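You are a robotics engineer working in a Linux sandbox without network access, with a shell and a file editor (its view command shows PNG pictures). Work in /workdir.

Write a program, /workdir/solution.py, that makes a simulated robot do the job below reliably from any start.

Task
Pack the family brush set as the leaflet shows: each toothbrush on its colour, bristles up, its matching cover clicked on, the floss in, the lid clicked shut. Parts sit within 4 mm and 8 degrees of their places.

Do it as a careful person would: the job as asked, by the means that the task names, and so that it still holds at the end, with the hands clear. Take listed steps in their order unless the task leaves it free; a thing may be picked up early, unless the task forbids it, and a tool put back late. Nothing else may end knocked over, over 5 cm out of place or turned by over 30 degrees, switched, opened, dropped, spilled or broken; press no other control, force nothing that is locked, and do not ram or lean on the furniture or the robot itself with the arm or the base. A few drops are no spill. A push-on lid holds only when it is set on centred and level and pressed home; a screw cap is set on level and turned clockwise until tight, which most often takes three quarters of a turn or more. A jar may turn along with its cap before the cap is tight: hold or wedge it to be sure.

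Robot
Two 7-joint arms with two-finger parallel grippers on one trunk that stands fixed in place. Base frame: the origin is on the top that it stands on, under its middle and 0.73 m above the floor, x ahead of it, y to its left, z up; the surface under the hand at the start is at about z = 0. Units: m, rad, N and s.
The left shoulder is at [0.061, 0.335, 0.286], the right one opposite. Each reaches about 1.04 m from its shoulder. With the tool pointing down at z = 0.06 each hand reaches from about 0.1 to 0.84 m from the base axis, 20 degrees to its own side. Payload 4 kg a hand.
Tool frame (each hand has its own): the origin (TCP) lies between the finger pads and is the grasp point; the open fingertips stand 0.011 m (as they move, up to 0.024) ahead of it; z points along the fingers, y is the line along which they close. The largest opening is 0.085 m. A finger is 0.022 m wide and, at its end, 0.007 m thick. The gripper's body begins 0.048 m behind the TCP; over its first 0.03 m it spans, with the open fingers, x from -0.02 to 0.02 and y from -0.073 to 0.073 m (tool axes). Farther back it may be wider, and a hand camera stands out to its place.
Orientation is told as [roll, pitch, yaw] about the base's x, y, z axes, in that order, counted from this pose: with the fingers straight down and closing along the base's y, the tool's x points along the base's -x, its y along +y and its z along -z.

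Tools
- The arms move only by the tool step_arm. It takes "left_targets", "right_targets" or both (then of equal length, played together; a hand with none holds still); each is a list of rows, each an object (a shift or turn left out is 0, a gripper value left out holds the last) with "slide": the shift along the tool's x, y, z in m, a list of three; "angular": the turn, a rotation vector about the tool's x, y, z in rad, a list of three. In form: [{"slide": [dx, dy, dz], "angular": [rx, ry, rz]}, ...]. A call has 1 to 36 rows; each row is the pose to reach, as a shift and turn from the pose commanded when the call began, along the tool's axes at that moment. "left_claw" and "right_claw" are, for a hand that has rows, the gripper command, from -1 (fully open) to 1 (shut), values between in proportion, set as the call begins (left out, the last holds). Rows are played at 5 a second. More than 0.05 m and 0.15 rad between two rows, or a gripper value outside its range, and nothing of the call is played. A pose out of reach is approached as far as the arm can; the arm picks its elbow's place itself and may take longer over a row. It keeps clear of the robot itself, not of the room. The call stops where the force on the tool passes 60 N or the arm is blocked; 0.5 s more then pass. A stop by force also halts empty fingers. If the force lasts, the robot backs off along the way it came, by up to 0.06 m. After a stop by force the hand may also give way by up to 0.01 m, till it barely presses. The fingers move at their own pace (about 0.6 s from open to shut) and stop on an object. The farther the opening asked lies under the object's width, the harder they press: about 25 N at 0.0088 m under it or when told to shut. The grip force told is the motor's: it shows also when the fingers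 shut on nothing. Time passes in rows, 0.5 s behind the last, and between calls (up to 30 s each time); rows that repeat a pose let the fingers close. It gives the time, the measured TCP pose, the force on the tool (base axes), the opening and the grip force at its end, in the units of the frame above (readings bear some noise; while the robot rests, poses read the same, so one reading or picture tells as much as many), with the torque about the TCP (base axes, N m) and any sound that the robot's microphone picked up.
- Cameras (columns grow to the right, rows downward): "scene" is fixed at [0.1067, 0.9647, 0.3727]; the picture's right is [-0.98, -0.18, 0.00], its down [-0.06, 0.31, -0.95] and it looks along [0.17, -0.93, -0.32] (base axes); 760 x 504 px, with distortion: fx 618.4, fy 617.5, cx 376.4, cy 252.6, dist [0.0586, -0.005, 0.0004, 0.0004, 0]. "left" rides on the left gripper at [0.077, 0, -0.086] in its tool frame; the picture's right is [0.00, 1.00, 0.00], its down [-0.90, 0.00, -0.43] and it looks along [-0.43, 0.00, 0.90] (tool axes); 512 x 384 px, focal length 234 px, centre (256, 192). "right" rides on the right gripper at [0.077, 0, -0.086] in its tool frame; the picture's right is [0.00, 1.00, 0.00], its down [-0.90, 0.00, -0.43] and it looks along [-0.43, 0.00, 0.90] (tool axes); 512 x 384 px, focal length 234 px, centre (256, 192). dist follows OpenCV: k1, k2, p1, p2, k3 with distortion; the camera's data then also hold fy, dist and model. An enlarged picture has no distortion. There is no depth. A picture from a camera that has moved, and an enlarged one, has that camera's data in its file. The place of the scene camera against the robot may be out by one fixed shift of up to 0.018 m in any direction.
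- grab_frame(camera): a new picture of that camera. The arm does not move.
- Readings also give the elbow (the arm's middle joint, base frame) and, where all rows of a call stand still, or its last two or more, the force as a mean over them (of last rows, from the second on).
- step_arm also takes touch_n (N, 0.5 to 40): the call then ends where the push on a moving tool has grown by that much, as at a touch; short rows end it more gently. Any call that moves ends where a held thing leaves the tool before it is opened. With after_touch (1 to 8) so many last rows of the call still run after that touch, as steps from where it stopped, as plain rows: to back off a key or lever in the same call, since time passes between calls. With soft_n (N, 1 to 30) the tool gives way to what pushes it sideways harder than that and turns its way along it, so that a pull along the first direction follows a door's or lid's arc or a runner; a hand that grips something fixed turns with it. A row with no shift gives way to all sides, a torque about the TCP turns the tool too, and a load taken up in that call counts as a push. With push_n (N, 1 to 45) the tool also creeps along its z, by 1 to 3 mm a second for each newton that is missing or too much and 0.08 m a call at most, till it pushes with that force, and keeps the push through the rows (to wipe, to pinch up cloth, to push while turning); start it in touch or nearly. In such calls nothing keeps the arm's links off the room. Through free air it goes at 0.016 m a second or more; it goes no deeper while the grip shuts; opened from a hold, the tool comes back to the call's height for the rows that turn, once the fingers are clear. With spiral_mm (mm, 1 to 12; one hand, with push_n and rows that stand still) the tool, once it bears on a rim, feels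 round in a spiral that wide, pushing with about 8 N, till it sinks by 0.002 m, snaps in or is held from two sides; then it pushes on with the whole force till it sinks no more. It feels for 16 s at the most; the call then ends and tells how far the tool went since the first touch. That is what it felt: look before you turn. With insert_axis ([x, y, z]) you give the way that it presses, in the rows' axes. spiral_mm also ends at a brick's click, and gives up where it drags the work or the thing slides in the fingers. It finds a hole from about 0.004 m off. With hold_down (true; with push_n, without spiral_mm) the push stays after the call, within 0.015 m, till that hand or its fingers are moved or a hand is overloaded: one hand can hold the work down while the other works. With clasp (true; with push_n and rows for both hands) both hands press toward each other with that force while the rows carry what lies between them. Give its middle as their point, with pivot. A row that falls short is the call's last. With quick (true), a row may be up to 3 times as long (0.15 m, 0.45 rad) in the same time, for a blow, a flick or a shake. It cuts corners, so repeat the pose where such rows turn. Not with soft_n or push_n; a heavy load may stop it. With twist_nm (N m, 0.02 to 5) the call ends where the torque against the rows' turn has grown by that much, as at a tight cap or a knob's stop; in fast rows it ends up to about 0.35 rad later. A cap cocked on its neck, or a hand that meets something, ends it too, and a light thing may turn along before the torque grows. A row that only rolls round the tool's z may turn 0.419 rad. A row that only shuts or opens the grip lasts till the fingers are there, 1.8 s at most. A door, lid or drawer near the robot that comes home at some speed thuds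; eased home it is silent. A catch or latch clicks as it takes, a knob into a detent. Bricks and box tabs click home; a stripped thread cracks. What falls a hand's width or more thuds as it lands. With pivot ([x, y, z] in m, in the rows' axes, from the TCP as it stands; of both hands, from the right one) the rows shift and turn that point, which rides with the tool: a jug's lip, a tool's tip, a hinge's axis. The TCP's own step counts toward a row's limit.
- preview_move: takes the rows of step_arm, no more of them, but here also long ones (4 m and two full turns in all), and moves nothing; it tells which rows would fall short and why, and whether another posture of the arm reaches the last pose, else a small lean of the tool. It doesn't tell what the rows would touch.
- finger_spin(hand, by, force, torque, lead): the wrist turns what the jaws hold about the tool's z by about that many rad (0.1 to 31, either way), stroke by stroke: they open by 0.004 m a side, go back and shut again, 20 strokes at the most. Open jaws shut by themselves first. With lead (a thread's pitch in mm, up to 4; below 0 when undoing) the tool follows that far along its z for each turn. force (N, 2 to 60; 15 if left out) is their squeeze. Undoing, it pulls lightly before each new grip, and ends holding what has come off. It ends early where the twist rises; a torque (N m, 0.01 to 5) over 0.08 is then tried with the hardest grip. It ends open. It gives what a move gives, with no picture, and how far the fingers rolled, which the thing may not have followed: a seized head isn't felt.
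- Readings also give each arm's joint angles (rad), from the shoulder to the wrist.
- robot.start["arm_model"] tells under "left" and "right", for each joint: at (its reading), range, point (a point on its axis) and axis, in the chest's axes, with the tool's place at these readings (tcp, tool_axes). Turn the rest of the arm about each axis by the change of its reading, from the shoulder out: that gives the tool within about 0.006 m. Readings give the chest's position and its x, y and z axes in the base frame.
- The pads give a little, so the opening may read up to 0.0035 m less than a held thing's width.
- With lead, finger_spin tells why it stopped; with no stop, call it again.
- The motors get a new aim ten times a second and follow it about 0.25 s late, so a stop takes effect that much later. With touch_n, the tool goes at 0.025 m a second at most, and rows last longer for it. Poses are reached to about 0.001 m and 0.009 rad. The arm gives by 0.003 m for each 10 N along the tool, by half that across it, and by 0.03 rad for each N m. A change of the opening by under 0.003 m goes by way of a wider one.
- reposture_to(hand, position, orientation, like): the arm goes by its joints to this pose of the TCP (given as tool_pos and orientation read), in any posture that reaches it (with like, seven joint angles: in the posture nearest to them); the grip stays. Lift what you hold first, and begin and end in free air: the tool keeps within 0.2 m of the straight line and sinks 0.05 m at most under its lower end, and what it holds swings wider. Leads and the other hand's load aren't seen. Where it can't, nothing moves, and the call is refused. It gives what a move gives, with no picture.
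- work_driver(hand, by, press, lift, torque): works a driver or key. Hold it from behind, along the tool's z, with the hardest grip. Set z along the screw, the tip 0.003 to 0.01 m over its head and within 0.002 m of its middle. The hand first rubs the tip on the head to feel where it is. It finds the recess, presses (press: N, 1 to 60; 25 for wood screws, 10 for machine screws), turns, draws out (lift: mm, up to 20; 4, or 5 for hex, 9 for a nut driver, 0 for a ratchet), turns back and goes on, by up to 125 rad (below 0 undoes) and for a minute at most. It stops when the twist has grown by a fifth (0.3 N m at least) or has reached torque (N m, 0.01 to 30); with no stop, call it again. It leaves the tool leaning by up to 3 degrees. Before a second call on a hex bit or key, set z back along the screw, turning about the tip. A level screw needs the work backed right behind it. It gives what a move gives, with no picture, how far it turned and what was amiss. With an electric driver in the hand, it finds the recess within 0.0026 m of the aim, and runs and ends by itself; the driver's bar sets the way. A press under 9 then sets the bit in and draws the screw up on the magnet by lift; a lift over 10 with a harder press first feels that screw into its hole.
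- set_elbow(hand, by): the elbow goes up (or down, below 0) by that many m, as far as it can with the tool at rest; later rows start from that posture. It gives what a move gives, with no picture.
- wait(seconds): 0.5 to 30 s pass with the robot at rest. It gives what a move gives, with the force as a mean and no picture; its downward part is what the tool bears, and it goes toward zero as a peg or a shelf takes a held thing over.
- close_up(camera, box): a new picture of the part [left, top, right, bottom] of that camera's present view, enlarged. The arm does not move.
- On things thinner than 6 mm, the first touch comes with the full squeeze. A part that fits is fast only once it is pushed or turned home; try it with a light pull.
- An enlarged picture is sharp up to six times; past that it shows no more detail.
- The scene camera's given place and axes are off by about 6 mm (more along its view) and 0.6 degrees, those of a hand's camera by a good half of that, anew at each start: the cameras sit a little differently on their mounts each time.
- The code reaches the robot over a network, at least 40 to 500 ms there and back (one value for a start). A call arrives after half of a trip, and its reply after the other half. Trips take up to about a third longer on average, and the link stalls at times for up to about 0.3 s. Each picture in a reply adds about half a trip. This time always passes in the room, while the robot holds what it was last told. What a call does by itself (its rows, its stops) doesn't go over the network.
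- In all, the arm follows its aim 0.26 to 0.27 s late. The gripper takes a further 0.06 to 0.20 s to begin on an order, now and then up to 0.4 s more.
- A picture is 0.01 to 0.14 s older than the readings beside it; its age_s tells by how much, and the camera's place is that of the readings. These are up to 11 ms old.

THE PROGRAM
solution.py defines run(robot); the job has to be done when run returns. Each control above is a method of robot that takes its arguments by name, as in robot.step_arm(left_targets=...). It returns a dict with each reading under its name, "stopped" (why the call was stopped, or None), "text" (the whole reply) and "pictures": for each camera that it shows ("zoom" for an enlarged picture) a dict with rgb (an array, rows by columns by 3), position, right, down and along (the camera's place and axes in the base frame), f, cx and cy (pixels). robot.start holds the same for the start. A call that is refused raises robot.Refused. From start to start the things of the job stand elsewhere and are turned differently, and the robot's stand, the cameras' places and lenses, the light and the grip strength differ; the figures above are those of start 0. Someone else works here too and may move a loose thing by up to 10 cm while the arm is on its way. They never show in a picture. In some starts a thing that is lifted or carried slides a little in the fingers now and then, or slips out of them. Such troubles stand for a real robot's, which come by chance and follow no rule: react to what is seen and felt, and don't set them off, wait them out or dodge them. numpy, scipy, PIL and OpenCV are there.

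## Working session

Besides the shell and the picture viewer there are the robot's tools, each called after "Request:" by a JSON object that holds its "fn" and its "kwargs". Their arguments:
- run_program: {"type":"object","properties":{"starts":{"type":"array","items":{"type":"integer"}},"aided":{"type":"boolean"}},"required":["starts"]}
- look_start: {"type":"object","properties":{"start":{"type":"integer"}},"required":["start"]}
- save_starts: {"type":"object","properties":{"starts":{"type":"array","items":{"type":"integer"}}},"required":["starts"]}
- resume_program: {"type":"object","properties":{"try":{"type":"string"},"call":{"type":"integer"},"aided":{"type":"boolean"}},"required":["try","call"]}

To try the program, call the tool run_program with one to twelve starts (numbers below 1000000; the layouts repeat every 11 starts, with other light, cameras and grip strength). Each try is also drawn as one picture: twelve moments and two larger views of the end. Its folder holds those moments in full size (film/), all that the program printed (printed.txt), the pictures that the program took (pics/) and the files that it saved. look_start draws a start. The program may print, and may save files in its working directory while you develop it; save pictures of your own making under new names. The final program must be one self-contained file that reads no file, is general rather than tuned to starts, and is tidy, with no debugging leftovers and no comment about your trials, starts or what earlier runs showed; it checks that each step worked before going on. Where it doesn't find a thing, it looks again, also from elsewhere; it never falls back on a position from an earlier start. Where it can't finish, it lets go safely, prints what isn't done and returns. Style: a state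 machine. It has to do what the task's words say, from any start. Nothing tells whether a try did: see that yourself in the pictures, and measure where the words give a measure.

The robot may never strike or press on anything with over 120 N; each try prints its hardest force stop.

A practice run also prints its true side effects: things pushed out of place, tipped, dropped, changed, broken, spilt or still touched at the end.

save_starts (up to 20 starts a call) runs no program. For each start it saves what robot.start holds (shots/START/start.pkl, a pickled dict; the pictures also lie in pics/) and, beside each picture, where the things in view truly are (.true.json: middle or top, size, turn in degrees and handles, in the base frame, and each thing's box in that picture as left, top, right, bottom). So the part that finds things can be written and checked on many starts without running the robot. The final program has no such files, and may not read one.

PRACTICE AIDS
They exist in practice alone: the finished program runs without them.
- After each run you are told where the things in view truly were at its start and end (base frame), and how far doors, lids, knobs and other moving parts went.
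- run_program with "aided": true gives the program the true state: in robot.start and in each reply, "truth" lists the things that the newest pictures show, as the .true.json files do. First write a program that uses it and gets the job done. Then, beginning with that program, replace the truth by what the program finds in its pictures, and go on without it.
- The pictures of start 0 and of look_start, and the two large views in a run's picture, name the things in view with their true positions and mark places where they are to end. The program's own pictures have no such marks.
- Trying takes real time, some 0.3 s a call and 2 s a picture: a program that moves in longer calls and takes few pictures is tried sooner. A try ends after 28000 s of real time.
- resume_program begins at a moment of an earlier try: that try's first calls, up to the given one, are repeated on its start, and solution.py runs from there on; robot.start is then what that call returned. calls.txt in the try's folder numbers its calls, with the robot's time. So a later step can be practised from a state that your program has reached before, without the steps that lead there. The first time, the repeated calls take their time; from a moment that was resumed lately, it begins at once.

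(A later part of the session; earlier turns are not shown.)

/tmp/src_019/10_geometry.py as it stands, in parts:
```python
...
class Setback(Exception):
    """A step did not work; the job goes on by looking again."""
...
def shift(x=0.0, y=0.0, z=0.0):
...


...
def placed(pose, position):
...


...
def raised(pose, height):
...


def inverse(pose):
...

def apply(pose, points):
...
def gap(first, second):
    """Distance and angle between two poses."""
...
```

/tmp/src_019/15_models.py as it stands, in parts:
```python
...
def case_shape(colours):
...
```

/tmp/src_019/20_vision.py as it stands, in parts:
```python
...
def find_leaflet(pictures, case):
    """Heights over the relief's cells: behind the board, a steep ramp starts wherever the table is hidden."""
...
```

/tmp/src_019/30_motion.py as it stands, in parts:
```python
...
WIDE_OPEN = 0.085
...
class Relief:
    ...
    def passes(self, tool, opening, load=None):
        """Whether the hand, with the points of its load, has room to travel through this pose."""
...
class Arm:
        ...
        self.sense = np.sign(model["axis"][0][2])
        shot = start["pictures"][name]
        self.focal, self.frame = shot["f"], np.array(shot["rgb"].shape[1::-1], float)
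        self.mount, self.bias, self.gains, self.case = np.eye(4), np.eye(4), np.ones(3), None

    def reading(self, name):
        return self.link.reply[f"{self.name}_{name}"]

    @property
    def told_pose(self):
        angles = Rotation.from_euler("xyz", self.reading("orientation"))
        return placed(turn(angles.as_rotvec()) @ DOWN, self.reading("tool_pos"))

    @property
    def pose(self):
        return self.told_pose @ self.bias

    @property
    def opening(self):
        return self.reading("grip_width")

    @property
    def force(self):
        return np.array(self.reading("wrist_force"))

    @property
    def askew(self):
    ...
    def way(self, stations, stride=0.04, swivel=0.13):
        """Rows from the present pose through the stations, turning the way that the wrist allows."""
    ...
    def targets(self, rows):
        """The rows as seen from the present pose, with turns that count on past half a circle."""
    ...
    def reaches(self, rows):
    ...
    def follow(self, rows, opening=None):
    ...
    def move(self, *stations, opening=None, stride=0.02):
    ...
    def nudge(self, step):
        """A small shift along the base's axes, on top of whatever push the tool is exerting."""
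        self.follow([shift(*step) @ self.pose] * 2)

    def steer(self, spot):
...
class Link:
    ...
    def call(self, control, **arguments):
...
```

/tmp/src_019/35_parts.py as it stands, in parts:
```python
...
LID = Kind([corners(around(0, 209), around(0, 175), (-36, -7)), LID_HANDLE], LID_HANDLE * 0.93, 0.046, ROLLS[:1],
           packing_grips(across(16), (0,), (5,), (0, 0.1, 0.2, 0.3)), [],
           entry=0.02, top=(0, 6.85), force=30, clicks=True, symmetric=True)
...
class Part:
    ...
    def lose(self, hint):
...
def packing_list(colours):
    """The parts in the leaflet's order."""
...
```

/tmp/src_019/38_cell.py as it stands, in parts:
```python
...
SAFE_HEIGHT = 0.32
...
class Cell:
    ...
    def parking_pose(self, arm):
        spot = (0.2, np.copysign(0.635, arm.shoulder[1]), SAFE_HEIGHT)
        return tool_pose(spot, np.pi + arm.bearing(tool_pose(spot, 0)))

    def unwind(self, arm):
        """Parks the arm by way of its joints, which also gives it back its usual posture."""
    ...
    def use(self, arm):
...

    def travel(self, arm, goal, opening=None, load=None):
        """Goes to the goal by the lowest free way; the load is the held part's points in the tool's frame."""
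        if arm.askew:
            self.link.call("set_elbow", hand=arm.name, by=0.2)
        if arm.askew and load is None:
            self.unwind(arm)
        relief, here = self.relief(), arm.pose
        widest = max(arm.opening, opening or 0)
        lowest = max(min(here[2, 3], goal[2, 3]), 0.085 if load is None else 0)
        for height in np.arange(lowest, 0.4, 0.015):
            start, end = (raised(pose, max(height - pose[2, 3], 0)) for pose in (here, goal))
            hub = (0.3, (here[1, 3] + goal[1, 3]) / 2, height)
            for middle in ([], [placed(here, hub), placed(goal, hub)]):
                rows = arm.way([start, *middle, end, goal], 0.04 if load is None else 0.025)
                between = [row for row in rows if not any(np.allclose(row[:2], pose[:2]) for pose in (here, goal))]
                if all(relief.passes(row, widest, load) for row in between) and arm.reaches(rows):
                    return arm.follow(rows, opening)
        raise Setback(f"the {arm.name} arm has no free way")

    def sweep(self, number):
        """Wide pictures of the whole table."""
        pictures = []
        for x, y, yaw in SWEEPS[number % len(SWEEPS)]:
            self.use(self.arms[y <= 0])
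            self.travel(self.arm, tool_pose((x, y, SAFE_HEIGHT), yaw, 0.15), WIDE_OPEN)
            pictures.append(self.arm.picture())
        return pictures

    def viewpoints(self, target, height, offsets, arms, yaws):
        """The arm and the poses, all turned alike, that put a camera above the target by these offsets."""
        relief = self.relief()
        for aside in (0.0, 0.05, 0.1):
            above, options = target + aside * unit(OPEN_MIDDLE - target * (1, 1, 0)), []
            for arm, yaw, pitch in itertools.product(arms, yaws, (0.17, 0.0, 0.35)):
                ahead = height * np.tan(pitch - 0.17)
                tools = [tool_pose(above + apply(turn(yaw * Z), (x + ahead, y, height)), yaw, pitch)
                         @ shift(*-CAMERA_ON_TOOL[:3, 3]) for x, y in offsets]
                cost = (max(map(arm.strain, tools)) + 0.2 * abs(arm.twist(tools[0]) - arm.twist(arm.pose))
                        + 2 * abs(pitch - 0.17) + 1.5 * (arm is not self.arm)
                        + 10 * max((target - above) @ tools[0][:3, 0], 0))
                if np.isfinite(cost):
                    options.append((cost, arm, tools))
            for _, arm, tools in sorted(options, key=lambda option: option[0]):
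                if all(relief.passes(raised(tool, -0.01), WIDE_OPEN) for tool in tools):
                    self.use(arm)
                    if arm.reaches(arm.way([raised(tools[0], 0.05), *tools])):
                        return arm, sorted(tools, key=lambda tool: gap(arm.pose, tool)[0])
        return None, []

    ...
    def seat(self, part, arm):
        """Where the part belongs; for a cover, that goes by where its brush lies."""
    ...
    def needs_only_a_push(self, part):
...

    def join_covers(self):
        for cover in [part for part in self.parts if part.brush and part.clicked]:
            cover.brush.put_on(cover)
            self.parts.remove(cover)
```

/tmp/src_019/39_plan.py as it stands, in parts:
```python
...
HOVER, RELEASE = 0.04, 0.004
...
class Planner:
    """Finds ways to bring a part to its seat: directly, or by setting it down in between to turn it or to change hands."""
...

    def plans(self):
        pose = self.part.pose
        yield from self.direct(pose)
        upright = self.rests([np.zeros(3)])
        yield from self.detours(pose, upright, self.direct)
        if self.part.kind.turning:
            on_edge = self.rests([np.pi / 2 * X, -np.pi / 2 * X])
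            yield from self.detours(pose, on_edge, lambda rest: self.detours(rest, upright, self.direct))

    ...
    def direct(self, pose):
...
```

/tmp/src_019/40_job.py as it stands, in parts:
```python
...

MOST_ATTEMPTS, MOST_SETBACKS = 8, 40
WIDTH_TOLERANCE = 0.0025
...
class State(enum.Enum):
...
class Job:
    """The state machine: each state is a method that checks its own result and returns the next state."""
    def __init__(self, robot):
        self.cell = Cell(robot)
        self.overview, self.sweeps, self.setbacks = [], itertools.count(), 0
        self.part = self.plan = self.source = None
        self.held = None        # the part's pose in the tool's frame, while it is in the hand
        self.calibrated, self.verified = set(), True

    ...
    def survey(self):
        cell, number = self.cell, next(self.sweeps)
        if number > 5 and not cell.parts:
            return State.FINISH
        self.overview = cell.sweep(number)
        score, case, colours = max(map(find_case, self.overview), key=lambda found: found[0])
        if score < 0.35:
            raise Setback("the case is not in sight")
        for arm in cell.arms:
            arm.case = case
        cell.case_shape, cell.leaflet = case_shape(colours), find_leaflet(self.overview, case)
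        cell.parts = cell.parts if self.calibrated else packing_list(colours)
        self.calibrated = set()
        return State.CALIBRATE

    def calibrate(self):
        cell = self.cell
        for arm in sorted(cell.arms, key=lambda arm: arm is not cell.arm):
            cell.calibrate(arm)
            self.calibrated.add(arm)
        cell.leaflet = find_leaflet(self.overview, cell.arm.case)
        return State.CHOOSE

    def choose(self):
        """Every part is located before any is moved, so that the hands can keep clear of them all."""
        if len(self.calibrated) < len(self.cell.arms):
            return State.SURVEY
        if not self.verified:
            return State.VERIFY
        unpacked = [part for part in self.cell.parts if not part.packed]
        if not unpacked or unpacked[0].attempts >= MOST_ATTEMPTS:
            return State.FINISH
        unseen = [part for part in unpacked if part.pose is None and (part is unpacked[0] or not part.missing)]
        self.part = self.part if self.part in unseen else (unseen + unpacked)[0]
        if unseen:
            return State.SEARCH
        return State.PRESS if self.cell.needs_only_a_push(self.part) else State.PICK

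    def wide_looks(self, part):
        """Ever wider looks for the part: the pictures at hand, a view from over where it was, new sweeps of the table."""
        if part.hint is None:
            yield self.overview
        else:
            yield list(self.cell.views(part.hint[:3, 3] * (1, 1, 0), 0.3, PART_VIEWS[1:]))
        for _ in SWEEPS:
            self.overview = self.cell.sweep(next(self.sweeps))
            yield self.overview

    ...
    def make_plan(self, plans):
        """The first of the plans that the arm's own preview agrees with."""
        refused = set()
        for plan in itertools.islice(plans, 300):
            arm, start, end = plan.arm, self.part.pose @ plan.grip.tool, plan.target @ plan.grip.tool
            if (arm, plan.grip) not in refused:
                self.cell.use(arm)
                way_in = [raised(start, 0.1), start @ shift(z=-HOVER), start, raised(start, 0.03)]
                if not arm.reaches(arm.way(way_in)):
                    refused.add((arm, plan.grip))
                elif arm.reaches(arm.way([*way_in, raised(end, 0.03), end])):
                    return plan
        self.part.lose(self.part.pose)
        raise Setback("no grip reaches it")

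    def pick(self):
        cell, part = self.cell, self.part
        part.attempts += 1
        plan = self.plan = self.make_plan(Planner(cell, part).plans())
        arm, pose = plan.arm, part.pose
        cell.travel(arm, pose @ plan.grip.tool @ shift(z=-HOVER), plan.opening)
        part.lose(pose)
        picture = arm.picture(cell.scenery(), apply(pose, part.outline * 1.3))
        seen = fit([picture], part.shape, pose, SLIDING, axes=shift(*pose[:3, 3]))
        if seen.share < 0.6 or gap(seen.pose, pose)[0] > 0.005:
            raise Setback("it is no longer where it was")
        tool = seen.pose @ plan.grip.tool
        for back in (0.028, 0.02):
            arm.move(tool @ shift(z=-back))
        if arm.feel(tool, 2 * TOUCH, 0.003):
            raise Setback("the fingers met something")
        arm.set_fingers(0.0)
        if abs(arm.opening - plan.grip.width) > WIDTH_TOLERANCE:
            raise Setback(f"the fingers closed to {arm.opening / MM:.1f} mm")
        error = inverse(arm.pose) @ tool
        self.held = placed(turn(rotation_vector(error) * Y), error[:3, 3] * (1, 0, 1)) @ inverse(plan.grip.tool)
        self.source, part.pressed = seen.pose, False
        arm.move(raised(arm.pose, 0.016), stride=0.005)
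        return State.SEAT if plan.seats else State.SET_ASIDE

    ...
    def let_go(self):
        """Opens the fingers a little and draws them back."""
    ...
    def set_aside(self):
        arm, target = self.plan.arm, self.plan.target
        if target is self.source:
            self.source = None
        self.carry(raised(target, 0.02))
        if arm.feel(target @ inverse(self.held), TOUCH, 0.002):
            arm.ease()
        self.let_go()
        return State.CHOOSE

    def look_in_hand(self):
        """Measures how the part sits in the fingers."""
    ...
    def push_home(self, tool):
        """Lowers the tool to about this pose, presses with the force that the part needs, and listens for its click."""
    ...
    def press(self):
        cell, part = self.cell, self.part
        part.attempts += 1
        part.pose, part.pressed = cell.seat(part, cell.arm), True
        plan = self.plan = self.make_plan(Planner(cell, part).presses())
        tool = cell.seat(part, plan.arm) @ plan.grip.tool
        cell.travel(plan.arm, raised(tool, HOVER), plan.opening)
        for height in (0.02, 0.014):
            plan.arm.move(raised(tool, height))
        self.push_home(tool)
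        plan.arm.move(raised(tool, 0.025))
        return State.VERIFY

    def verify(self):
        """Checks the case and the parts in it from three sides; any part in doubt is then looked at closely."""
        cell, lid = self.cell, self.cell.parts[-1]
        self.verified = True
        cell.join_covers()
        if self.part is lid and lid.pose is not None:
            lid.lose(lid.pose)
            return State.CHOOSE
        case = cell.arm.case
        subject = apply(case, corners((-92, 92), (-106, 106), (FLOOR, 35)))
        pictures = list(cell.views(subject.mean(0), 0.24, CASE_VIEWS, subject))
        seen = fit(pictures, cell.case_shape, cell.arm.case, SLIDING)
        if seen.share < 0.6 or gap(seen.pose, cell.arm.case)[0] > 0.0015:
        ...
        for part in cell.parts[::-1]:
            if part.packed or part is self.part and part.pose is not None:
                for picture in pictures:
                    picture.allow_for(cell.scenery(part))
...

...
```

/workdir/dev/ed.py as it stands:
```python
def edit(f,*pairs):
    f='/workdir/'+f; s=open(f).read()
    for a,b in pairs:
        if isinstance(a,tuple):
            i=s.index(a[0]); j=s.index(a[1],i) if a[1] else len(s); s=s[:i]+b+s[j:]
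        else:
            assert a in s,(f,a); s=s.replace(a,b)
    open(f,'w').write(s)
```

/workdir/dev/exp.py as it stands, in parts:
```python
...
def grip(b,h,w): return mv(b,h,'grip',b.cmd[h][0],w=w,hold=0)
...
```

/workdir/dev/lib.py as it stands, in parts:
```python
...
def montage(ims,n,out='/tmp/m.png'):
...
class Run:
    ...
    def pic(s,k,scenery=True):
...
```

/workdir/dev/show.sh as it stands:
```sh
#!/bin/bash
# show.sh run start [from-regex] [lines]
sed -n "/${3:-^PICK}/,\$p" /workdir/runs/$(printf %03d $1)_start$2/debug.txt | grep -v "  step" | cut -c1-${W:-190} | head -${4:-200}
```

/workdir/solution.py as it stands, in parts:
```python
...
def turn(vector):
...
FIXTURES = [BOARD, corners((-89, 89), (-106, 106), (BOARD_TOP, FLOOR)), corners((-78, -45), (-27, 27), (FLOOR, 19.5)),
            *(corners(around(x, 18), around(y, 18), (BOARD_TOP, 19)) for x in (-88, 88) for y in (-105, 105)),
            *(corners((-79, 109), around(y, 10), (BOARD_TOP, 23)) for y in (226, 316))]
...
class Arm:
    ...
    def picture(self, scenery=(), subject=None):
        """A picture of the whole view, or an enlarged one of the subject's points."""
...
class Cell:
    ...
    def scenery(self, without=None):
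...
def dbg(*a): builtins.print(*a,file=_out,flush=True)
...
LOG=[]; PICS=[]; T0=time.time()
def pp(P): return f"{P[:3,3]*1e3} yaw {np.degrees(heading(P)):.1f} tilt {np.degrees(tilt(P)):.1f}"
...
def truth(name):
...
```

```bash
cd /workdir; cat > /tmp/e2.py <<'EOF'
from ed import edit
edit('src/30_motion.py',
('''        """A small shift along the base's axes, on top of whatever push the tool is exerting."""
        self.follow([shift(*step) @ self.pose] * 2)
''','''        """A small shift of the aim along the base's axes; against something fixed, it only changes the push."""
        if stopped := self.link.call("step_arm", **self.targets([shift(*step) @ self.pose] * 2))["stopped"]:
            raise Setback(stopped)
'''))
edit('src/38_cell.py',
('spot = (0.2, np.copysign(0.635, arm.shoulder[1]), SAFE_HEIGHT)','spot = (0.24, np.copysign(0.69, arm.shoulder[1]), SAFE_HEIGHT)'),
(('''    def travel(self, arm, goal''','''    def sweep(self, number):'''),
'''    def routes(self, arm, goal, height):
        """Stations on the way to the goal at this height: straight there, or over the open middle of the table."""
        here = arm.pose
        start, end = (raised(pose, max(height - pose[2, 3], 0)) for pose in (here, goal))
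        hub = (0.3, (here[1, 3] + goal[1, 3]) / 2, height)
        return [start, end, goal], [start, placed(here, hub), placed(goal, hub), end, goal]

    def can_reach(self, arm, first, *further):
        """Makes this arm the one that is out, and tells whether its own preview finds a way through the poses."""
        self.use(arm)
        return any(arm.reaches(arm.way([*route, *further])) for route in self.routes(arm, first, 0.16))

    def travel(self, arm, goal, opening=None, load=None):
        """Goes to the goal by the lowest free way; the load is the held part's points in the tool's frame."""
        if arm.askew:
            self.link.call("set_elbow", hand=arm.name, by=0.2)
        if arm.askew and load is None:
            self.unwind(arm)
        relief, here = self.relief(), arm.pose
        widest = max(arm.opening, opening or 0)
        lowest = max(min(here[2, 3], goal[2, 3]), 0.085 if load is None else 0)
        for height in np.arange(lowest, 0.4, 0.015):
            for route in self.routes(arm, goal, height):
                rows = arm.way(route, 0.04 if load is None else 0.025)
                between = [row for row in rows if not any(np.allclose(row[:2], pose[:2]) for pose in (here, goal))]
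                if all(relief.passes(row, widest, load) for row in between) and arm.reaches(rows):
                    return arm.follow(rows, opening)
        raise Setback(f"the {arm.name} arm has no free way")

'''),
('''                if all(relief.passes(raised(tool, -0.01), WIDE_OPEN) for tool in tools):
                    self.use(arm)
                    if arm.reaches(arm.way([raised(tools[0], 0.05), *tools])):
                        return arm, sorted(tools, key=lambda tool: gap(arm.pose, tool)[0])
''','''                if all(relief.passes(raised(tool, -0.01), WIDE_OPEN) for tool in tools) and self.can_reach(arm, *tools):
                    return arm, sorted(tools, key=lambda tool: gap(arm.pose, tool)[0])
'''),
('''    def join_covers(self):''','''    @property
    def lid(self):
        return self.parts[-1]

    @property
    def is_covered(self):
        """Whether the lid is known to lie on the case, wholly or in part."""
        return self.lid.pose is not None and (
            np.abs(apply(inverse(self.arm.case) @ self.lid.pose, LID.points)[:, :2]) < (0.08, 0.097)).all(1).any()

    def join_covers(self):'''))
edit('src/39_plan.py',
('''    def plans(self):
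        pose = self.part.pose
        yield from self.direct(pose)
''','''    def plans(self, may_seat):
        pose = self.part.pose
        if may_seat:
            yield from self.direct(pose)
'''))
edit('src/40_job.py',
('MOST_ATTEMPTS, MOST_SETBACKS = 8, 40','MOST_SURVEYS, MOST_ATTEMPTS, MOST_SETBACKS, MOST_PREVIEWS = 6, 8, 40, 60'),
('''        self.overview, self.sweeps, self.setbacks = [], itertools.count(), 0
''','''        self.overview, self.sweeps, self.surveys, self.setbacks = [], itertools.count(), 0, 0
'''),
('''        cell, number = self.cell, next(self.sweeps)
        if number > 5 and not cell.parts:
            return State.FINISH
        self.overview = cell.sweep(number)
''','''        cell = self.cell
        self.surveys += 1
        if self.surveys > MOST_SURVEYS:
            return State.FINISH
        self.overview = cell.sweep(next(self.sweeps))
'''),
('''        cell.case_shape, cell.leaflet = case_shape(colours), find_leaflet(self.overview, case)
        cell.parts = cell.parts if self.calibrated else packing_list(colours)
        self.calibrated = set()
''','''        if all(part.pose is None for part in cell.parts):
            cell.case_shape, cell.parts = case_shape(colours), packing_list(colours)
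        cell.leaflet, self.calibrated = find_leaflet(self.overview, case), set()
'''),
(('''        if len(self.calibrated) < len(self.cell.arms):''','''    def wide_looks(self, part):'''),
'''        cell, lid = self.cell, self.cell.parts[-1:]
        if len(self.calibrated) < len(cell.arms):
            return State.SURVEY
        if not self.verified and not cell.is_covered and (cell.lid.pose is not None or self.part is not cell.lid):
            return State.VERIFY
        unpacked = [part for part in (lid if cell.is_covered else cell.parts) if not part.packed]
        if not unpacked or unpacked[0].attempts >= MOST_ATTEMPTS:
            return State.FINISH
        unseen = [part for part in unpacked if part.pose is None and (part is unpacked[0] or not part.missing)]
        self.part = self.part if self.part in unseen else (unseen + unpacked)[0]
        if unseen:
            return State.SEARCH
        return State.PRESS if cell.needs_only_a_push(self.part) else State.PICK

'''),
(('''        refused = set()''','''    def pick(self):'''),
'''        refused = []
        for plan in plans:
            poses = [pose @ plan.grip.tool for pose in (self.part.pose, plan.target)]
            if not any(arm is plan.arm and all(np.less(gap(first, second), (0.03, 0.05)).all() for first, second in zip(known, poses))
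                       for arm, known in refused):
                start, end = poses
                stations = [start @ shift(z=-HOVER), start, raised(start, 0.03), raised(end, 0.03), end]
                if not self.cell.can_reach(plan.arm, *stations[:3]):
                    refused.append((plan.arm, poses[:1]))
                elif not self.cell.can_reach(plan.arm, *stations):
                    refused.append((plan.arm, poses))
                else:
                    return plan
            if len(refused) >= MOST_PREVIEWS:
                break
        self.part.lose(self.part.pose)
        raise Setback("no grip reaches it")

'''),
('''        plan = self.plan = self.make_plan(Planner(cell, part).plans())
''','''        may_seat = self.verified and part is next(other for other in cell.parts if not other.packed)
        plan = self.plan = self.make_plan(Planner(cell, part).plans(may_seat))
'''),
('''        self.let_go()
        part.pose = part.hint
        return State.VERIFY
''','''        self.let_go()
        return State.CHOOSE
'''),
('''        plan.arm.move(raised(tool, 0.025))
        return State.VERIFY
''','''        plan.arm.move(raised(tool, 0.025))
        return State.CHOOSE
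'''),
('''        self.push_home(tool)
        plan.arm.move''','''        part.lose(part.pose)
        self.push_home(tool)
        plan.arm.move'''),
('''        cell, lid = self.cell, self.cell.parts[-1]
        self.verified = True
        cell.join_covers()
        if self.part is lid and lid.pose is not None:
            lid.lose(lid.pose)
            return State.CHOOSE
        case = cell.arm.case
''','''        cell, case, newest = self.cell, self.cell.arm.case, self.part
        self.verified = True
        if newest.pose is None and gap(newest.hint, cell.seat(newest, cell.arm))[0] < 0.01:
            newest.pose = newest.hint
        cell.join_covers()
'''),
('''            if part.packed or part is self.part and part.pose is not None:
''','''            if part.packed or part is newest and part.pose is not None:
'''),
)
EOF
./py /tmp/e2.py; sed -n '/def choose/,/def wide_looks/p;/def verify/,/def recover/p' src/40_job.py
```

```text
    def choose(self):
        """Every part is located before any is moved, so that the hands can keep clear of them all."""
        cell, lid = self.cell, self.cell.parts[-1:]
        if len(self.calibrated) < len(cell.arms):
            return State.SURVEY
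        if not self.verified and not cell.is_covered and (cell.lid.pose is not None or self.part is not cell.lid):
            return State.VERIFY
        unpacked = [part for part in (lid if cell.is_covered else cell.parts) if not part.packed]
        if not unpacked or unpacked[0].attempts >= MOST_ATTEMPTS:
            return State.FINISH
        unseen = [part for part in unpacked if part.pose is None and (part is unpacked[0] or not part.missing)]
        self.part = self.part if self.part in unseen else (unseen + unpacked)[0]
        if unseen:
            return State.SEARCH
        return State.PRESS if cell.needs_only_a_push(self.part) else State.PICK

    def wide_looks(self, part):
    def verify(self):
        """Checks the case and the parts in it from three sides; any part in doubt is then looked at closely."""
        cell, case, newest = self.cell, self.cell.arm.case, self.part
        self.verified = True
        if newest.pose is None and gap(newest.hint, cell.seat(newest, cell.arm))[0] < 0.01:
            newest.pose = newest.hint
        cell.join_covers()
        subject = apply(case, corners((-92, 92), (-106, 106), (FLOOR, 35)))
        pictures = list(cell.views(subject.mean(0), 0.24, CASE_VIEWS, subject))
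        seen = fit(pictures, cell.case_shape, cell.arm.case, SLIDING)
        if seen.share < 0.6 or gap(seen.pose, cell.arm.case)[0] > 0.0015:
            self.calibrated.discard(cell.arm)
            raise Setback("the case is not where it was")
        for part in cell.parts[::-1]:
            if part.packed or part is newest and part.pose is not None:
                for picture in pictures:
                    picture.allow_for(cell.scenery(part))
                seen = best_fit(pictures, part.shape, [part.pose])
                cell.note(part, seen.pose)
                if seen.share < GOOD_FIT or not (part.packed or part.brush):
                    part.lose(seen.pose)
        return State.CHOOSE

    def recover(self):
```

```bash
cd /workdir; cat > /tmp/e3.py <<'EOF'
from ed import edit
edit('src/40_job.py',
('''        cell, lid = self.cell, self.cell.parts[-1:]
        if len(self.calibrated) < len(cell.arms):
            return State.SURVEY
        if not self.verified and not cell.is_covered and (cell.lid.pose is not None or self.part is not cell.lid):
            return State.VERIFY
        unpacked = [part for part in (lid if cell.is_covered else cell.parts) if not part.packed]
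''','''        cell = self.cell
        if len(self.calibrated) < len(cell.arms):
            return State.SURVEY
        lid_first = cell.is_covered or self.part is cell.lid and cell.lid.pose is None
        if not self.verified and not lid_first:
            return State.VERIFY
        unpacked = [part for part in ([cell.lid] if lid_first else cell.parts) if not part.packed]
'''),
('''        self.verified = True
        if newest.pose is None and gap(newest.hint, cell.seat(newest, cell.arm))[0] < 0.01:
            newest.pose = newest.hint
''','''        if just_placed := newest.pose is None and gap(newest.hint, cell.seat(newest, cell.arm))[0] < 0.01:
            newest.pose = newest.hint
'''),
('part is newest and part.pose is not None:','part is newest and just_placed:'),
('''                    part.lose(seen.pose)
        return State.CHOOSE
''','''                    part.lose(seen.pose)
        self.verified = True
        return State.CHOOSE
'''))
EOF
./py /tmp/e3.py; cat > dev/only.py <<'EOF'

# ---- practise only some parts; the rest are mere obstacles
_cb=Job.calibrate
def calibrate_only(self):
    st=_cb(self); cell=self.cell
    for p in [p for p in cell.parts if not any(o in p.name for o in ONLY)]:
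        t=TRUTH.get({'floss':'floss dispenser','lid':'brush case lid'}.get(p.name,p.name.replace('brush','toothbrush').replace('cover','head cover')))
        if t:
            pose=shift(*t['centre'])@turn(np.radians(t['yaw'])*Z)@shift(z=.0146*(p.name=='lid'))
            if p.name=='lid': p.pose=pose; p.packed=True; p.skip=True; continue
            FIXTURES.extend(apply(inverse(cell.arm.case)@pose,s) for s in p.kind.solids)
        cell.parts.remove(p)
    return st
Job.calibrate=calibrate_only
_vf=Job.verify
def verify_only(self):
    lid=self.cell.lid; skip=getattr(lid,'skip',False)
    if skip: lid.packed=False
    try: return _vf(self)
    finally:
        if skip: lid.packed=True
Job.verify=verify_only
EOF
cat > /tmp/x2.py <<'EOF'
ONLY=['lid']
_l2=Job.look_in_hand
def look2(self):
    arm=self.plan.arm
    def shot(tag):
        p=arm.picture(self.cell.scenery()); LOG.append(dict(what='wide',pics=[p.no],name='lid',tag=tag,pose=p.tool@self.held,share=0,held=self.held)); dbg('   wide',p.no,pp(p.tool@self.held),truth('lid'))
    shot('low'); here=arm.pose
    arm.move(raised(here,.03)); shot('high'); arm.move(here)
    _l2(self)
Job.look_in_hand=look2
EOF
./build; cat dev/only.py /tmp/x2.py >> solution.py; python -m pyflakes solution.py | grep -v redefinition
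```

```text
python3.13: No module named pyflakes
```

Request:
{"fn": "run_program", "kwargs": {"starts": [14,18,21,19,12,1], "aided": true}}

```text
start 14: the program ran to its end; ended at 225 s after 153 calls; force stops 0; side effects: none; picture: runs/021_start14/film.png
truly, at the start (base frame, m): blue toothbrush middle [0.265, 0.229, 0.026], turned -90.0 degrees; pink toothbrush middle [0.365, 0.229, 0.026], turned -90.0 degrees; green toothbrush middle [0.215, 0.229, 0.026], turned -90.0 degrees; orange toothbrush middle [0.315, 0.229, 0.026], turned -90.0 degrees; blue head cover middle [0.455, -0.054, 0.015], turned -135.0 degrees; pink head cover middle [0.386, -0.226, 0.017], turned 69.0 degrees; green head cover middle [0.465, -0.226, 0.01], turned 110.0 degrees; orange head cover middle [0.466, 0.199, 0.01], turned 102.0 degrees; brush case lid middle [0.248, -0.38, 0.03], turned -164.0 degrees; brush case middle [0.275, -0.03, 0.019], turned -90.0 degrees; brush set board middle [0.31, -0.03, 0.012], turned -90.0 degrees; brush set leaflet middle [0.603, 0.039, 0.133], turned -94.0 degrees
truly, at the end (base frame, m): blue toothbrush middle [0.265, 0.229, 0.026], turned -90.0 degrees; pink toothbrush middle [0.365, 0.229, 0.026], turned -90.0 degrees; green toothbrush middle [0.215, 0.229, 0.026], turned -90.0 degrees; orange toothbrush middle [0.315, 0.229, 0.026], turned -90.0 degrees; floss dispenser middle [0.145, 0.145, 0.014], turned 148.0 degrees; blue head cover middle [0.455, -0.054, 0.015], turned -135.0 degrees; pink head cover middle [0.386, -0.226, 0.017], turned 69.0 degrees; green head cover middle [0.465, -0.226, 0.01], turned 110.0 degrees; orange head cover middle [0.466, 0.199, 0.01], turned 102.0 degrees; brush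 case lid middle [0.276, -0.031, 0.036], turned -90.0 degrees; blue plug middle [0.258, 0.672, 0.006], turned -90.0 degrees; slip printer middle [0.425, 0.74, 0.064], turned -90.0 degrees
The set is packed and the lid has clicked shut.

start 18: the program ran to its end; ended at 188 s after 136 calls; force stops 0; side effects: none; picture: runs/021_start18/film.png
truly, at the start (base frame, m): blue toothbrush middle [0.215, 0.379, 0.026], turned -90.0 degrees; pink toothbrush middle [0.315, 0.379, 0.026], turned -90.0 degrees; green toothbrush middle [0.165, 0.379, 0.026], turned -90.0 degrees; orange toothbrush middle [0.265, 0.379, 0.026], turned -90.0 degrees; floss dispenser middle [0.382, 0.339, 0.019], turned -115.0 degrees; blue head cover middle [0.41, 0.175, 0.013], turned 35.0 degrees; pink head cover middle [0.359, -0.025, 0.017], turned 151.0 degrees; green head cover middle [0.414, 0.127, 0.011], turned -44.0 degrees; orange head cover middle [0.372, 0.456, 0.017], turned -44.0 degrees; brush case lid middle [0.193, -0.116, 0.032], turned -169.0 degrees; brush set leaflet middle [0.557, 0.148, 0.133], turned -87.0 degrees; brush set board middle [0.26, 0.12, 0.012], turned -90.0 degrees; brush case middle [0.225, 0.12, 0.019], turned -90.0 degrees; slip printer middle [0.375, 0.89, 0.064], turned -90.0 degrees
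truly, at the end (base frame, m): blue toothbrush middle [0.215, 0.379, 0.026], turned -90.0 degrees; pink toothbrush middle [0.315, 0.379, 0.026], turned -90.0 degrees; green toothbrush middle [0.165, 0.379, 0.026], turned -90.0 degrees; orange toothbrush middle [0.265, 0.379, 0.026], turned -90.0 degrees; floss dispenser middle [0.382, 0.339, 0.019], turned -115.0 degrees; blue head cover middle [0.41, 0.175, 0.013], turned 35.0 degrees; pink head cover middle [0.359, -0.025, 0.017], turned 151.0 degrees; green head cover middle [0.414, 0.127, 0.011], turned -44.0 degrees; orange head cover middle [0.372, 0.456, 0.017], turned -44.0 degrees; brush case lid middle [0.225, 0.12, 0.036], turned -90.0 degrees
The set is packed and the lid has clicked shut.

start 21: the program ran to its end; ended at 363 s after 317 calls; force stops 0; side effects: none; picture: runs/021_start21/film.png
truly, at the start (base frame, m): blue toothbrush middle [0.265, 0.429, 0.026], turned -90.0 degrees; pink toothbrush middle [0.365, 0.429, 0.026], turned -90.0 degrees; green toothbrush middle [0.215, 0.429, 0.026], turned -90.0 degrees; orange toothbrush middle [0.315, 0.429, 0.026], turned -90.0 degrees; floss dispenser middle [0.172, 0.471, 0.019], turned 107.0 degrees; blue head cover middle [0.229, -0.144, 0.017], turned 131.0 degrees; pink head cover middle [0.465, 0.446, 0.011], turned -60.0 degrees; green head cover middle [0.435, 0.388, 0.017], turned -12.0 degrees; orange head cover middle [0.302, 0.038, 0.017], turned -13.0 degrees; brush case lid middle [0.358, -0.119, 0.032], turned -89.0 degrees; brush case middle [0.275, 0.17, 0.019], turned -90.0 degrees; brush set board middle [0.31, 0.17, 0.012], turned -90.0 degrees; brush set leaflet middle [0.613, 0.217, 0.133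], turned -90.0 degrees
truly, at the end (base frame, m): blue toothbrush middle [0.265, 0.429, 0.026], turned -90.0 degrees; pink toothbrush middle [0.365, 0.429, 0.026], turned -90.0 degrees; green toothbrush middle [0.215, 0.429, 0.026], turned -90.0 degrees; orange toothbrush middle [0.315, 0.429, 0.026], turned -90.0 degrees; floss dispenser middle [0.172, 0.471, 0.019], turned 107.0 degrees; blue head cover middle [0.229, -0.144, 0.017], turned 131.0 degrees; pink head cover middle [0.465, 0.446, 0.011], turned -60.0 degrees; green head cover middle [0.435, 0.388, 0.017], turned -12.0 degrees; orange head cover middle [0.302, 0.038, 0.017], turned -13.0 degrees; brush case lid middle [0.276, 0.169, 0.036], turned 90.0 degrees
Could not find a part and measure how it lies (lid): it is nowhere to be seen
The set is packed and the lid has clicked shut.

start 19: the program ran to its end; ended at 239 s after 154 calls; force stops 0; side effects: none; picture: runs/021_start19/film.png
truly, at the start (base frame, m): blue toothbrush middle [0.265, 0.329, 0.026], turned -90.0 degrees; pink toothbrush middle [0.365, 0.329, 0.026], turned -90.0 degrees; green toothbrush middle [0.215, 0.329, 0.026], turned -90.0 degrees; orange toothbrush middle [0.315, 0.329, 0.026], turned -90.0 degrees; floss dispenser middle [0.461, 0.148, 0.016], turned -103.0 degrees; blue head cover middle [0.412, 0.31, 0.017], turned -88.0 degrees; pink head cover middle [0.418, 0.415, 0.017], turned -43.0 degrees; green head cover middle [0.456, -0.058, 0.015], turned 45.0 degrees; orange head cover middle [0.439, -0.141, 0.017], turned -4.0 degrees; brush case lid middle [0.244, -0.273, 0.031], turned 80.0 degrees; slip printer middle [0.425, 0.84, 0.064], turned -90.0 degrees; brush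 set board middle [0.31, 0.07, 0.012], turned -90.0 degrees; brush case middle [0.275, 0.07, 0.019], turned -90.0 degrees; blue plug middle [0.258, 0.772, 0.006], turned -90.0 degrees; brush set leaflet middle [0.61, 0.146, 0.133], turned -90.0 degrees
truly, at the end (base frame, m): blue toothbrush middle [0.265, 0.329, 0.026], turned -90.0 degrees; pink toothbrush middle [0.365, 0.329, 0.026], turned -90.0 degrees; green toothbrush middle [0.215, 0.329, 0.026], turned -90.0 degrees; orange toothbrush middle [0.315, 0.329, 0.026], turned -90.0 degrees; floss dispenser middle [0.461, 0.148, 0.016], turned -103.0 degrees; blue head cover middle [0.412, 0.31, 0.017], turned -88.0 degrees; pink head cover middle [0.418, 0.415, 0.017], turned -43.0 degrees; green head cover middle [0.456, -0.058, 0.015], turned 45.0 degrees; orange head cover middle [0.439, -0.141, 0.017], turned -4.0 degrees; brush case lid middle [0.276, 0.071, 0.036], turned 90.0 degrees; blue plug middle [0.258, 0.772, 0.006], turned -90.0 degrees; slip printer middle [0.425, 0.84, 0.064], turned -90.0 degrees
The set is packed and the lid has clicked shut.

start 12: the program ran to its end; ended at 202 s after 137 calls; force stops 0; side effects: none; picture: runs/021_start12/film.png
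truly, at the start (base frame, m): blue toothbrush middle [0.265, 0.429, 0.026], turned -90.0 degrees; pink toothbrush middle [0.365, 0.429, 0.026], turned -90.0 degrees; green toothbrush middle [0.215, 0.429, 0.026], turned -90.0 degrees; orange toothbrush middle [0.315, 0.429, 0.026], turned -90.0 degrees; floss dispenser middle [0.085, 0.231, 0.009], turned -175.0 degrees; blue head cover middle [0.42, 0.084, 0.017], turned 29.0 degrees; pink head cover middle [0.455, 0.171, 0.015], turned 133.0 degrees; green head cover middle [0.281, 0.304, 0.017], turned -176.0 degrees; orange head cover middle [0.428, 0.422, 0.017], turned 103.0 degrees; brush case lid middle [0.331, -0.159, 0.032], turned 30.0 degrees; brush set board middle [0.31, 0.17, 0.012], turned -90.0 degrees; brush case middle [0.275, 0.17, 0.019], turned -90.0 degrees; brush set leaflet middle [0.603, 0.283, 0.133], turned -88.0 degrees; slip printer middle [0.425, 0.94, 0.064], turned -90.0 degrees
truly, at the end (base frame, m): blue toothbrush middle [0.265, 0.429, 0.026], turned -90.0 degrees; pink toothbrush middle [0.365, 0.429, 0.026], turned -90.0 degrees; green toothbrush middle [0.215, 0.429, 0.026], turned -90.0 degrees; orange toothbrush middle [0.315, 0.429, 0.026], turned -90.0 degrees; floss dispenser middle [0.085, 0.231, 0.009], turned -175.0 degrees; blue head cover middle [0.42, 0.084, 0.017], turned 29.0 degrees; pink head cover middle [0.455, 0.171, 0.015], turned 133.0 degrees; green head cover middle [0.281, 0.304, 0.017], turned -176.0 degrees; orange head cover middle [0.428, 0.422, 0.017], turned 103.0 degrees; brush case lid middle [0.276, 0.171, 0.036], turned 90.0 degrees; blue plug middle [0.258, 0.872, 0.006], turned -90.0 degrees; slip printer middle [0.425, 0.94, 0.064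], turned -90.0 degrees
The set is packed and the lid has clicked shut.

start 1: the program ran to its end; ended at 184 s after 138 calls; force stops 0; side effects: none; picture: runs/021_start1/film.png
truly, at the start (base frame, m): blue toothbrush middle [0.265, 0.429, 0.026], turned -90.0 degrees; pink toothbrush middle [0.365, 0.429, 0.026], turned -90.0 degrees; green toothbrush middle [0.215, 0.429, 0.026], turned -90.0 degrees; orange toothbrush middle [0.315, 0.429, 0.026], turned -90.0 degrees; floss dispenser middle [0.085, 0.231, 0.009], turned -175.0 degrees; blue head cover middle [0.42, 0.084, 0.017], turned 29.0 degrees; pink head cover middle [0.455, 0.171, 0.015], turned 133.0 degrees; green head cover middle [0.281, 0.304, 0.017], turned -176.0 degrees; orange head cover middle [0.428, 0.422, 0.017], turned 103.0 degrees; brush case lid middle [0.331, -0.159, 0.032], turned 30.0 degrees; brush set leaflet middle [0.603, 0.283, 0.133], turned -88.0 degrees; brush set board middle [0.31, 0.17, 0.012], turned -90.0 degrees; brush case middle [0.275, 0.17, 0.019], turned -90.0 degrees; slip printer middle [0.425, 0.94, 0.064], turned -90.0 degrees
truly, at the end (base frame, m): blue toothbrush middle [0.265, 0.429, 0.026], turned -90.0 degrees; pink toothbrush middle [0.365, 0.429, 0.026], turned -90.0 degrees; green toothbrush middle [0.215, 0.429, 0.026], turned -90.0 degrees; orange toothbrush middle [0.315, 0.429, 0.026], turned -90.0 degrees; floss dispenser middle [0.085, 0.231, 0.009], turned -175.0 degrees; blue head cover middle [0.42, 0.084, 0.017], turned 29.0 degrees; pink head cover middle [0.455, 0.171, 0.015], turned 133.0 degrees; green head cover middle [0.281, 0.304, 0.017], turned -176.0 degrees; orange head cover middle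 [0.428, 0.422, 0.017], turned 103.0 degrees; brush case lid middle [0.276, 0.17, 0.036], turned 90.0 degrees
The set is packed and the lid has clicked shut.
```

```bash
cd /workdir; for s in 14 18 21 19 12 1; do echo == $s; W=210 dev/show.sh 21 $s "^SEARCH lid" 30 | grep -v "^RECOVER\|unwind"; done; cat > /tmp/v.py <<'EOF'
from lib import *
ims=[]
for st in (14,18,21,19,12,1):
    r=Run(21,st)
    l=[l for l in r.log if l['what']=='wide'][0]
    ims.append(np.clip(r.pic(l['pics'][0]).rgb,0,255).astype(np.uint8))
montage(ims,3)
EOF
./py /tmp/v.py
```

```text
== 14
SEARCH lid call 91 t 144
   examine lid pics [18, 19, 20] [ 248.2 -379.8   45.5] yaw 15.8 tilt 0.0 share 0.71/426 TRUE [ 248. -380.   30.] yaw -164.0 tilt 4
PICK lid call 102 t 157
   plan right cost 1.2 grip [ 7.1 -0.  21.1] z [-0.3, 0.0, -0.96] x [0.96, -0.0, -0.3] w 16 open 32 SEAT (4 calls)
   pick lid pics [21] [ 0. -1. -0.] rot [ 0.  -0.   0.3] share 0.86/118 TRUE [ 248. -380.   30.] yaw -164.0 tilt 4 bias [-0.4  0.2  0.2]
SEAT lid call 114 t 175
   wide 22 [272.9 -30.5  77.6] yaw 90.1 tilt 0.3 TRUE [273. -31.  63.] yaw -90.0 tilt 3
   wide 23 [273.1 -31.  107.8] yaw 90.0 tilt 0.3 TRUE [273. -31.  93.] yaw -90.0 tilt 3
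   in hand: chosen [ 0.3  0.3 -0.3] rot [-0.  -2.2 -0. ] ['0.59', '0.90', '0.87', '0.97'] slid [ 0.3  0.3 -0.3] rot [-0.  -2.2 -0. ] pic 24 est [273.6 -29.5  78.9] yaw 90.0 tilt 2.3 TRUE [274. -30.  64.] yaw -9
SEARCH lid call 136 t 201
   examine lid pics [25, 26, 27] seat[-1.   0.  -0.5] rot [ 0.   0.  -0.2] share 0.87/285 TRUE [276. -31.  36.] yaw -90.0 tilt 0
FINISH lid call 146 t 208
!! The set is packed and the lid has clicked shut.
calls 153 pics 28 clock 224.8 real 228
== 18
SEARCH lid call 79 t 118
   examine lid pics [17, 18, 19] [ 192.  -116.5   45.8] yaw 11.0 tilt 0.0 share 0.94/433 TRUE [ 193. -116.   32.] yaw -169.0 tilt 0
PICK lid call 89 t 127
   plan left cost 0.2 grip [-2.4  0.  19.9] z [0.1, 0.0, -1.0] x [-1.0, 0.0, -0.1] w 16 open 32 SEAT (2 calls)
   pick lid pics [20] [-0.5  0.   0. ] rot [ 0. -0.  0.] share 0.98/126 TRUE [ 193. -116.   32.] yaw -169.0 tilt 0 bias [ 1.1 -0.4 -0.7]
SEAT lid call 100 t 144
   wide 21 [226.1 119.6  77.5] yaw 90.0 tilt 0.4 TRUE [227. 120.  64.] yaw -90.0 tilt 1
   wide 22 [225.2 120.6 108.3] yaw 90.0 tilt 0.4 TRUE [226. 121.  94.] yaw -90.0 tilt 1
   in hand: chosen [-0.1  0.   0.1] rot [ 0.  -0.1  0. ] ['0.92', '0.93', '0.89', '0.94'] slid [-1.1  0.1  1.3] rot [ 0.   0.3 -0. ] pic 23 est [224.7 118.7  78.1] yaw 90.0 tilt 0.4 TRUE [226. 120.  64.] yaw -9
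SEARCH lid call 120 t 168
   examine lid pics [24, 25, 26] seat[-0.1  0.4 -0.3] rot [ 0.   0.  -0.2] share 1.00/261 TRUE [225. 120.  36.] yaw -90.0 tilt 0
FINISH lid call 131 t 178
!! The set is packed and the lid has clicked shut.
calls 136 pics 27 clock 188.1 real 193
== 21
SEARCH lid call 76 t 106
   examine lid pics [17, 18, 19] [ 357.4 -119.6   46.3] yaw 90.6 tilt 0.0 share 0.70/426 TRUE [ 358. -119.   32.] yaw -89.0 tilt 0
   examine lid pics [20, 21, 22] [364.1 484.3  23.1] yaw 97.6 tilt 0.0 share 0.23/433 TRUE [ 358. -119.   32.] yaw -89.0 tilt 0
   examine lid pics [23, 24, 25] [364.9 437.7  16. ] yaw 90.3 tilt 0.0 share 0.26/421 TRUE [ 358. -119.   32.] yaw -89.0 tilt 0
   examine lid pics [26, 27, 28] [365.4 415.2  24.7] yaw 97.7 tilt 0.0 share 0.22/403 TRUE [ 358. -119.   32.] yaw -89.0 tilt 0
   examine lid pics [34, 35, 36] [256.5  49.7  55. ] yaw 163.7 tilt 0.0 share 0.16/378 TRUE [ 358. -119.   32.] yaw -89.0 tilt 0
   examine lid pics [37, 38, 39] [366.6 445.4  27.8] yaw 89.5 tilt 0.0 share 0.39/428 TRUE [ 358. -119.   32.] yaw -89.0 tilt 0
   examine lid pics [40, 41, 42] [362.4 485.2  20.7] yaw 91.5 tilt 0.0 share 0.40/436 TRUE [ 358. -119.   32.] yaw -89.0 tilt 0
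      preview 173 ['right_targets'] (row 31: the arm would meet the robot's body; short by 0.012 m and 0.0 rad; no clear posture reaches the last pose from 
      preview 174 ['right_targets'] (row 36: the arm would meet the robot's body; short by 0.012 m and 0.0 rad; no clear posture reaches the last pose from 
      preview 183 ['right_targets'] (row 3: the arm would meet the other arm; short by 0.003 m and 0.0 rad; no clear posture reaches the last pose from here
   examine lid pics [43, 44, 45] [246.2 270.6  30.2] yaw 180.0 tilt 0.0 share 0.26/221 TRUE [ 358. -119.   32.] yaw -89.0 tilt 0
   examine lid pics [50, 51, 52] [368.5 493.2  26.2] yaw 87.7 tilt 0.0 share 0.37/339 TRUE [ 358. -119.   32.] yaw -89.0 tilt 0
   examine lid pics [53, 54, 55] [303.6 277.9  45.2] yaw 180.0 tilt 0.0 share 0.17/342 TRUE [ 358. -119.   32.] yaw -89.0 tilt 0
   examine lid pics [56, 57, 58] [312.7  64.5  46.3] yaw -0.0 tilt 0.0 share 0.35/340 TRUE [ 358. -119.   32.] yaw -89.0 tilt 0
   examine lid pics [59, 60, 61] [276.3 270.5  28.7] yaw 179.9 tilt 0.0 share 0.27/274 TRUE [ 358. -119.   32.] yaw -89.0 tilt 0
!! Could not find a part and measure how it lies (lid): it is nowhere to be seen
SEARCH lid call 256 t 297
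   examine lid pics [62, 63, 64] [ 358.3 -118.9   45.7] yaw 90.8 tilt 0.0 share 0.92/434 TRUE [ 358. -119.   32.] yaw -89.0 tilt 0
PICK lid call 266 t 305
   plan right cost 0.0 grip [ 0.   0.  18.9] z [0.0, 0.0, -1.0] x [-1.0, 0.0, 0.0] w 16 open 32 SEAT (2 calls)
   pick lid pics [65] [ 1.2  0.2 -0. ] rot [ 0.   0.  -0.2] share 0.90/130 TRUE [ 358. -119.   32.] yaw -89.0 tilt 0 bias [-0.2  0.   0.3]
SEAT lid call 277 t 319
   wide 66 [276.3 169.1  79.6] yaw -89.8 tilt 0.1 TRUE [276. 171.  65.] yaw 90.0 tilt 0
== 19
SEARCH lid call 97 t 171
   examine lid pics [18, 19, 20] [ 243.5 -273.4   45.5] yaw 80.1 tilt 3.5 share 0.99/432 TRUE [ 244. -273.   31.] yaw 80.0 tilt 4
PICK lid call 108 t 185
   plan left cost 0.0 grip [ 0.   0.  18.9] z [0.0, 0.0, -1.0] x [-1.0, 0.0, 0.0] w 16 open 32 SEAT (2 calls)
   pick lid pics [21] [ 0.1  0.1 -0. ] rot [-0.  -0.  -0.1] share 0.93/131 TRUE [ 244. -273.   31.] yaw 80.0 tilt 4 bias [0.1 0.2 0.2]
SEAT lid call 118 t 196
   wide 22 [274.4  68.   77.2] yaw 90.0 tilt 0.1 TRUE [275.  67.  63.] yaw 90.0 tilt 2
   wide 23 [275.9  70.  106.9] yaw 89.9 tilt 0.1 TRUE [276.  69.  92.] yaw 90.0 tilt 2
   in hand: chosen [-0.4  0.1  0. ] rot [-0.  -0.1  0. ] ['0.93', '0.91', '0.91', '0.91'] slid [ 0.1  0.  -1.2] rot [ 0.  -2.8  0. ] pic 24 est [274.1  68.8  77.7] yaw 90.0 tilt 0.2 TRUE [274.  68.  63.] yaw 90
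SEARCH lid call 139 t 223
   examine lid pics [25, 26, 27] seat[ 0.8 -0.6 -0.6] rot [-0.   1.8 -0. ] share 0.95/266 TRUE [276.  71.  36.] yaw 90.0 tilt 0
FINISH lid call 149 t 230
!! The set is packed and the lid has clicked shut.
calls 154 pics 28 clock 239.1 real 242
== 12
SEARCH lid call 78 t 126
   examine lid pics [17, 18, 19] [ 330.6 -158.2   45.9] yaw 30.4 tilt 0.0 share 0.78/433 TRUE [ 331. -159.   32.] yaw 30.0 tilt 0
PICK lid call 89 t 138
   plan left cost 0.2 grip [-2.4  0.  19.9] z [0.1, 0.0, -1.0] x [-1.0, 0.0, -0.1] w 16 open 32 SEAT (2 calls)
   pick lid pics [20] [-0.8 -0.1  0. ] rot [-0. -0. -0.] share 0.94/126 TRUE [ 331. -159.   32.] yaw 30.0 tilt 0 bias [-0.6  1.1  0.3]
SEAT lid call 99 t 150
   wide 21 [275.8 170.1  78.9] yaw 89.9 tilt 0.3 TRUE [276. 170.  64.] yaw 90.0 tilt 1
   wide 22 [274.8 170.8 109.2] yaw 89.9 tilt 0.3 TRUE [275. 171.  94.] yaw 90.0 tilt 1
   in hand: chosen [-0.2  0.1 -0.1] rot [ 0. -0. -0.] ['0.96', '0.85', '0.85', '0.92'] slid [-0.3  0.1 -0.1] rot [ 0. -0. -0.] pic 23 est [275.6 170.3  78.8] yaw 89.9 tilt 0.3 TRUE [276. 171.  64.] yaw 90.0 til
SEARCH lid call 119 t 177
   examine lid pics [24, 25, 26] seat[ 0.8 -0.5  0.3] rot [-0.   0.  -0.1] share 0.95/344 TRUE [276. 171.  36.] yaw 90.0 tilt 0
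FINISH lid call 129 t 186
!! The set is packed and the lid has clicked shut.
calls 137 pics 27 clock 201.9 real 210
== 1
SEARCH lid call 79 t 116
   examine lid pics [17, 18, 19] [ 331.5 -160.1   46.1] yaw 30.3 tilt 0.0 share 0.74/432 TRUE [ 331. -159.   32.] yaw 30.0 tilt 0
PICK lid call 90 t 127
   plan left cost 0.2 grip [ 0.   0.  18.9] z [0.0, 0.0, -1.0] x [-1.0, 0.0, 0.0] w 16 open 32 SEAT (2 calls)
   pick lid pics [20] [ 1.   0.1 -0. ] rot [ 0.  0. -0.] share 0.88/130 TRUE [ 331. -159.   32.] yaw 30.0 tilt 0 bias [-0.3 -1.1  0.2]
SEAT lid call 100 t 137
   wide 21 [276.4 168.3  80.3] yaw 89.5 tilt 0.3 TRUE [276. 168.  66.] yaw 90.0 tilt 0
   wide 22 [275.9 168.7 110.9] yaw 89.5 tilt 0.3 TRUE [275. 169.  96.] yaw 90.0 tilt 0
   in hand: chosen [-1.5  0.  -1.2] rot [ 0. -2.  0.] ['0.72', '0.94', '0.94', '0.93'] slid [-1.5  0.  -1.2] rot [ 0. -2.  0.] pic 23 est [276.6 166.7  78.6] yaw 89.6 tilt 2.1 TRUE [276. 168.  65.] yaw 90.0 til
SEARCH lid call 120 t 161
   examine lid pics [24, 25, 26] seat[ 0.4 -0.1  0.6] rot [ 0.   0.  -0.3] share 0.97/342 TRUE [276. 170.  36.] yaw 90.0 tilt 0
FINISH lid call 130 t 168
!! The set is packed and the lid has clicked shut.
calls 138 pics 27 clock 183.9 real 200
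```

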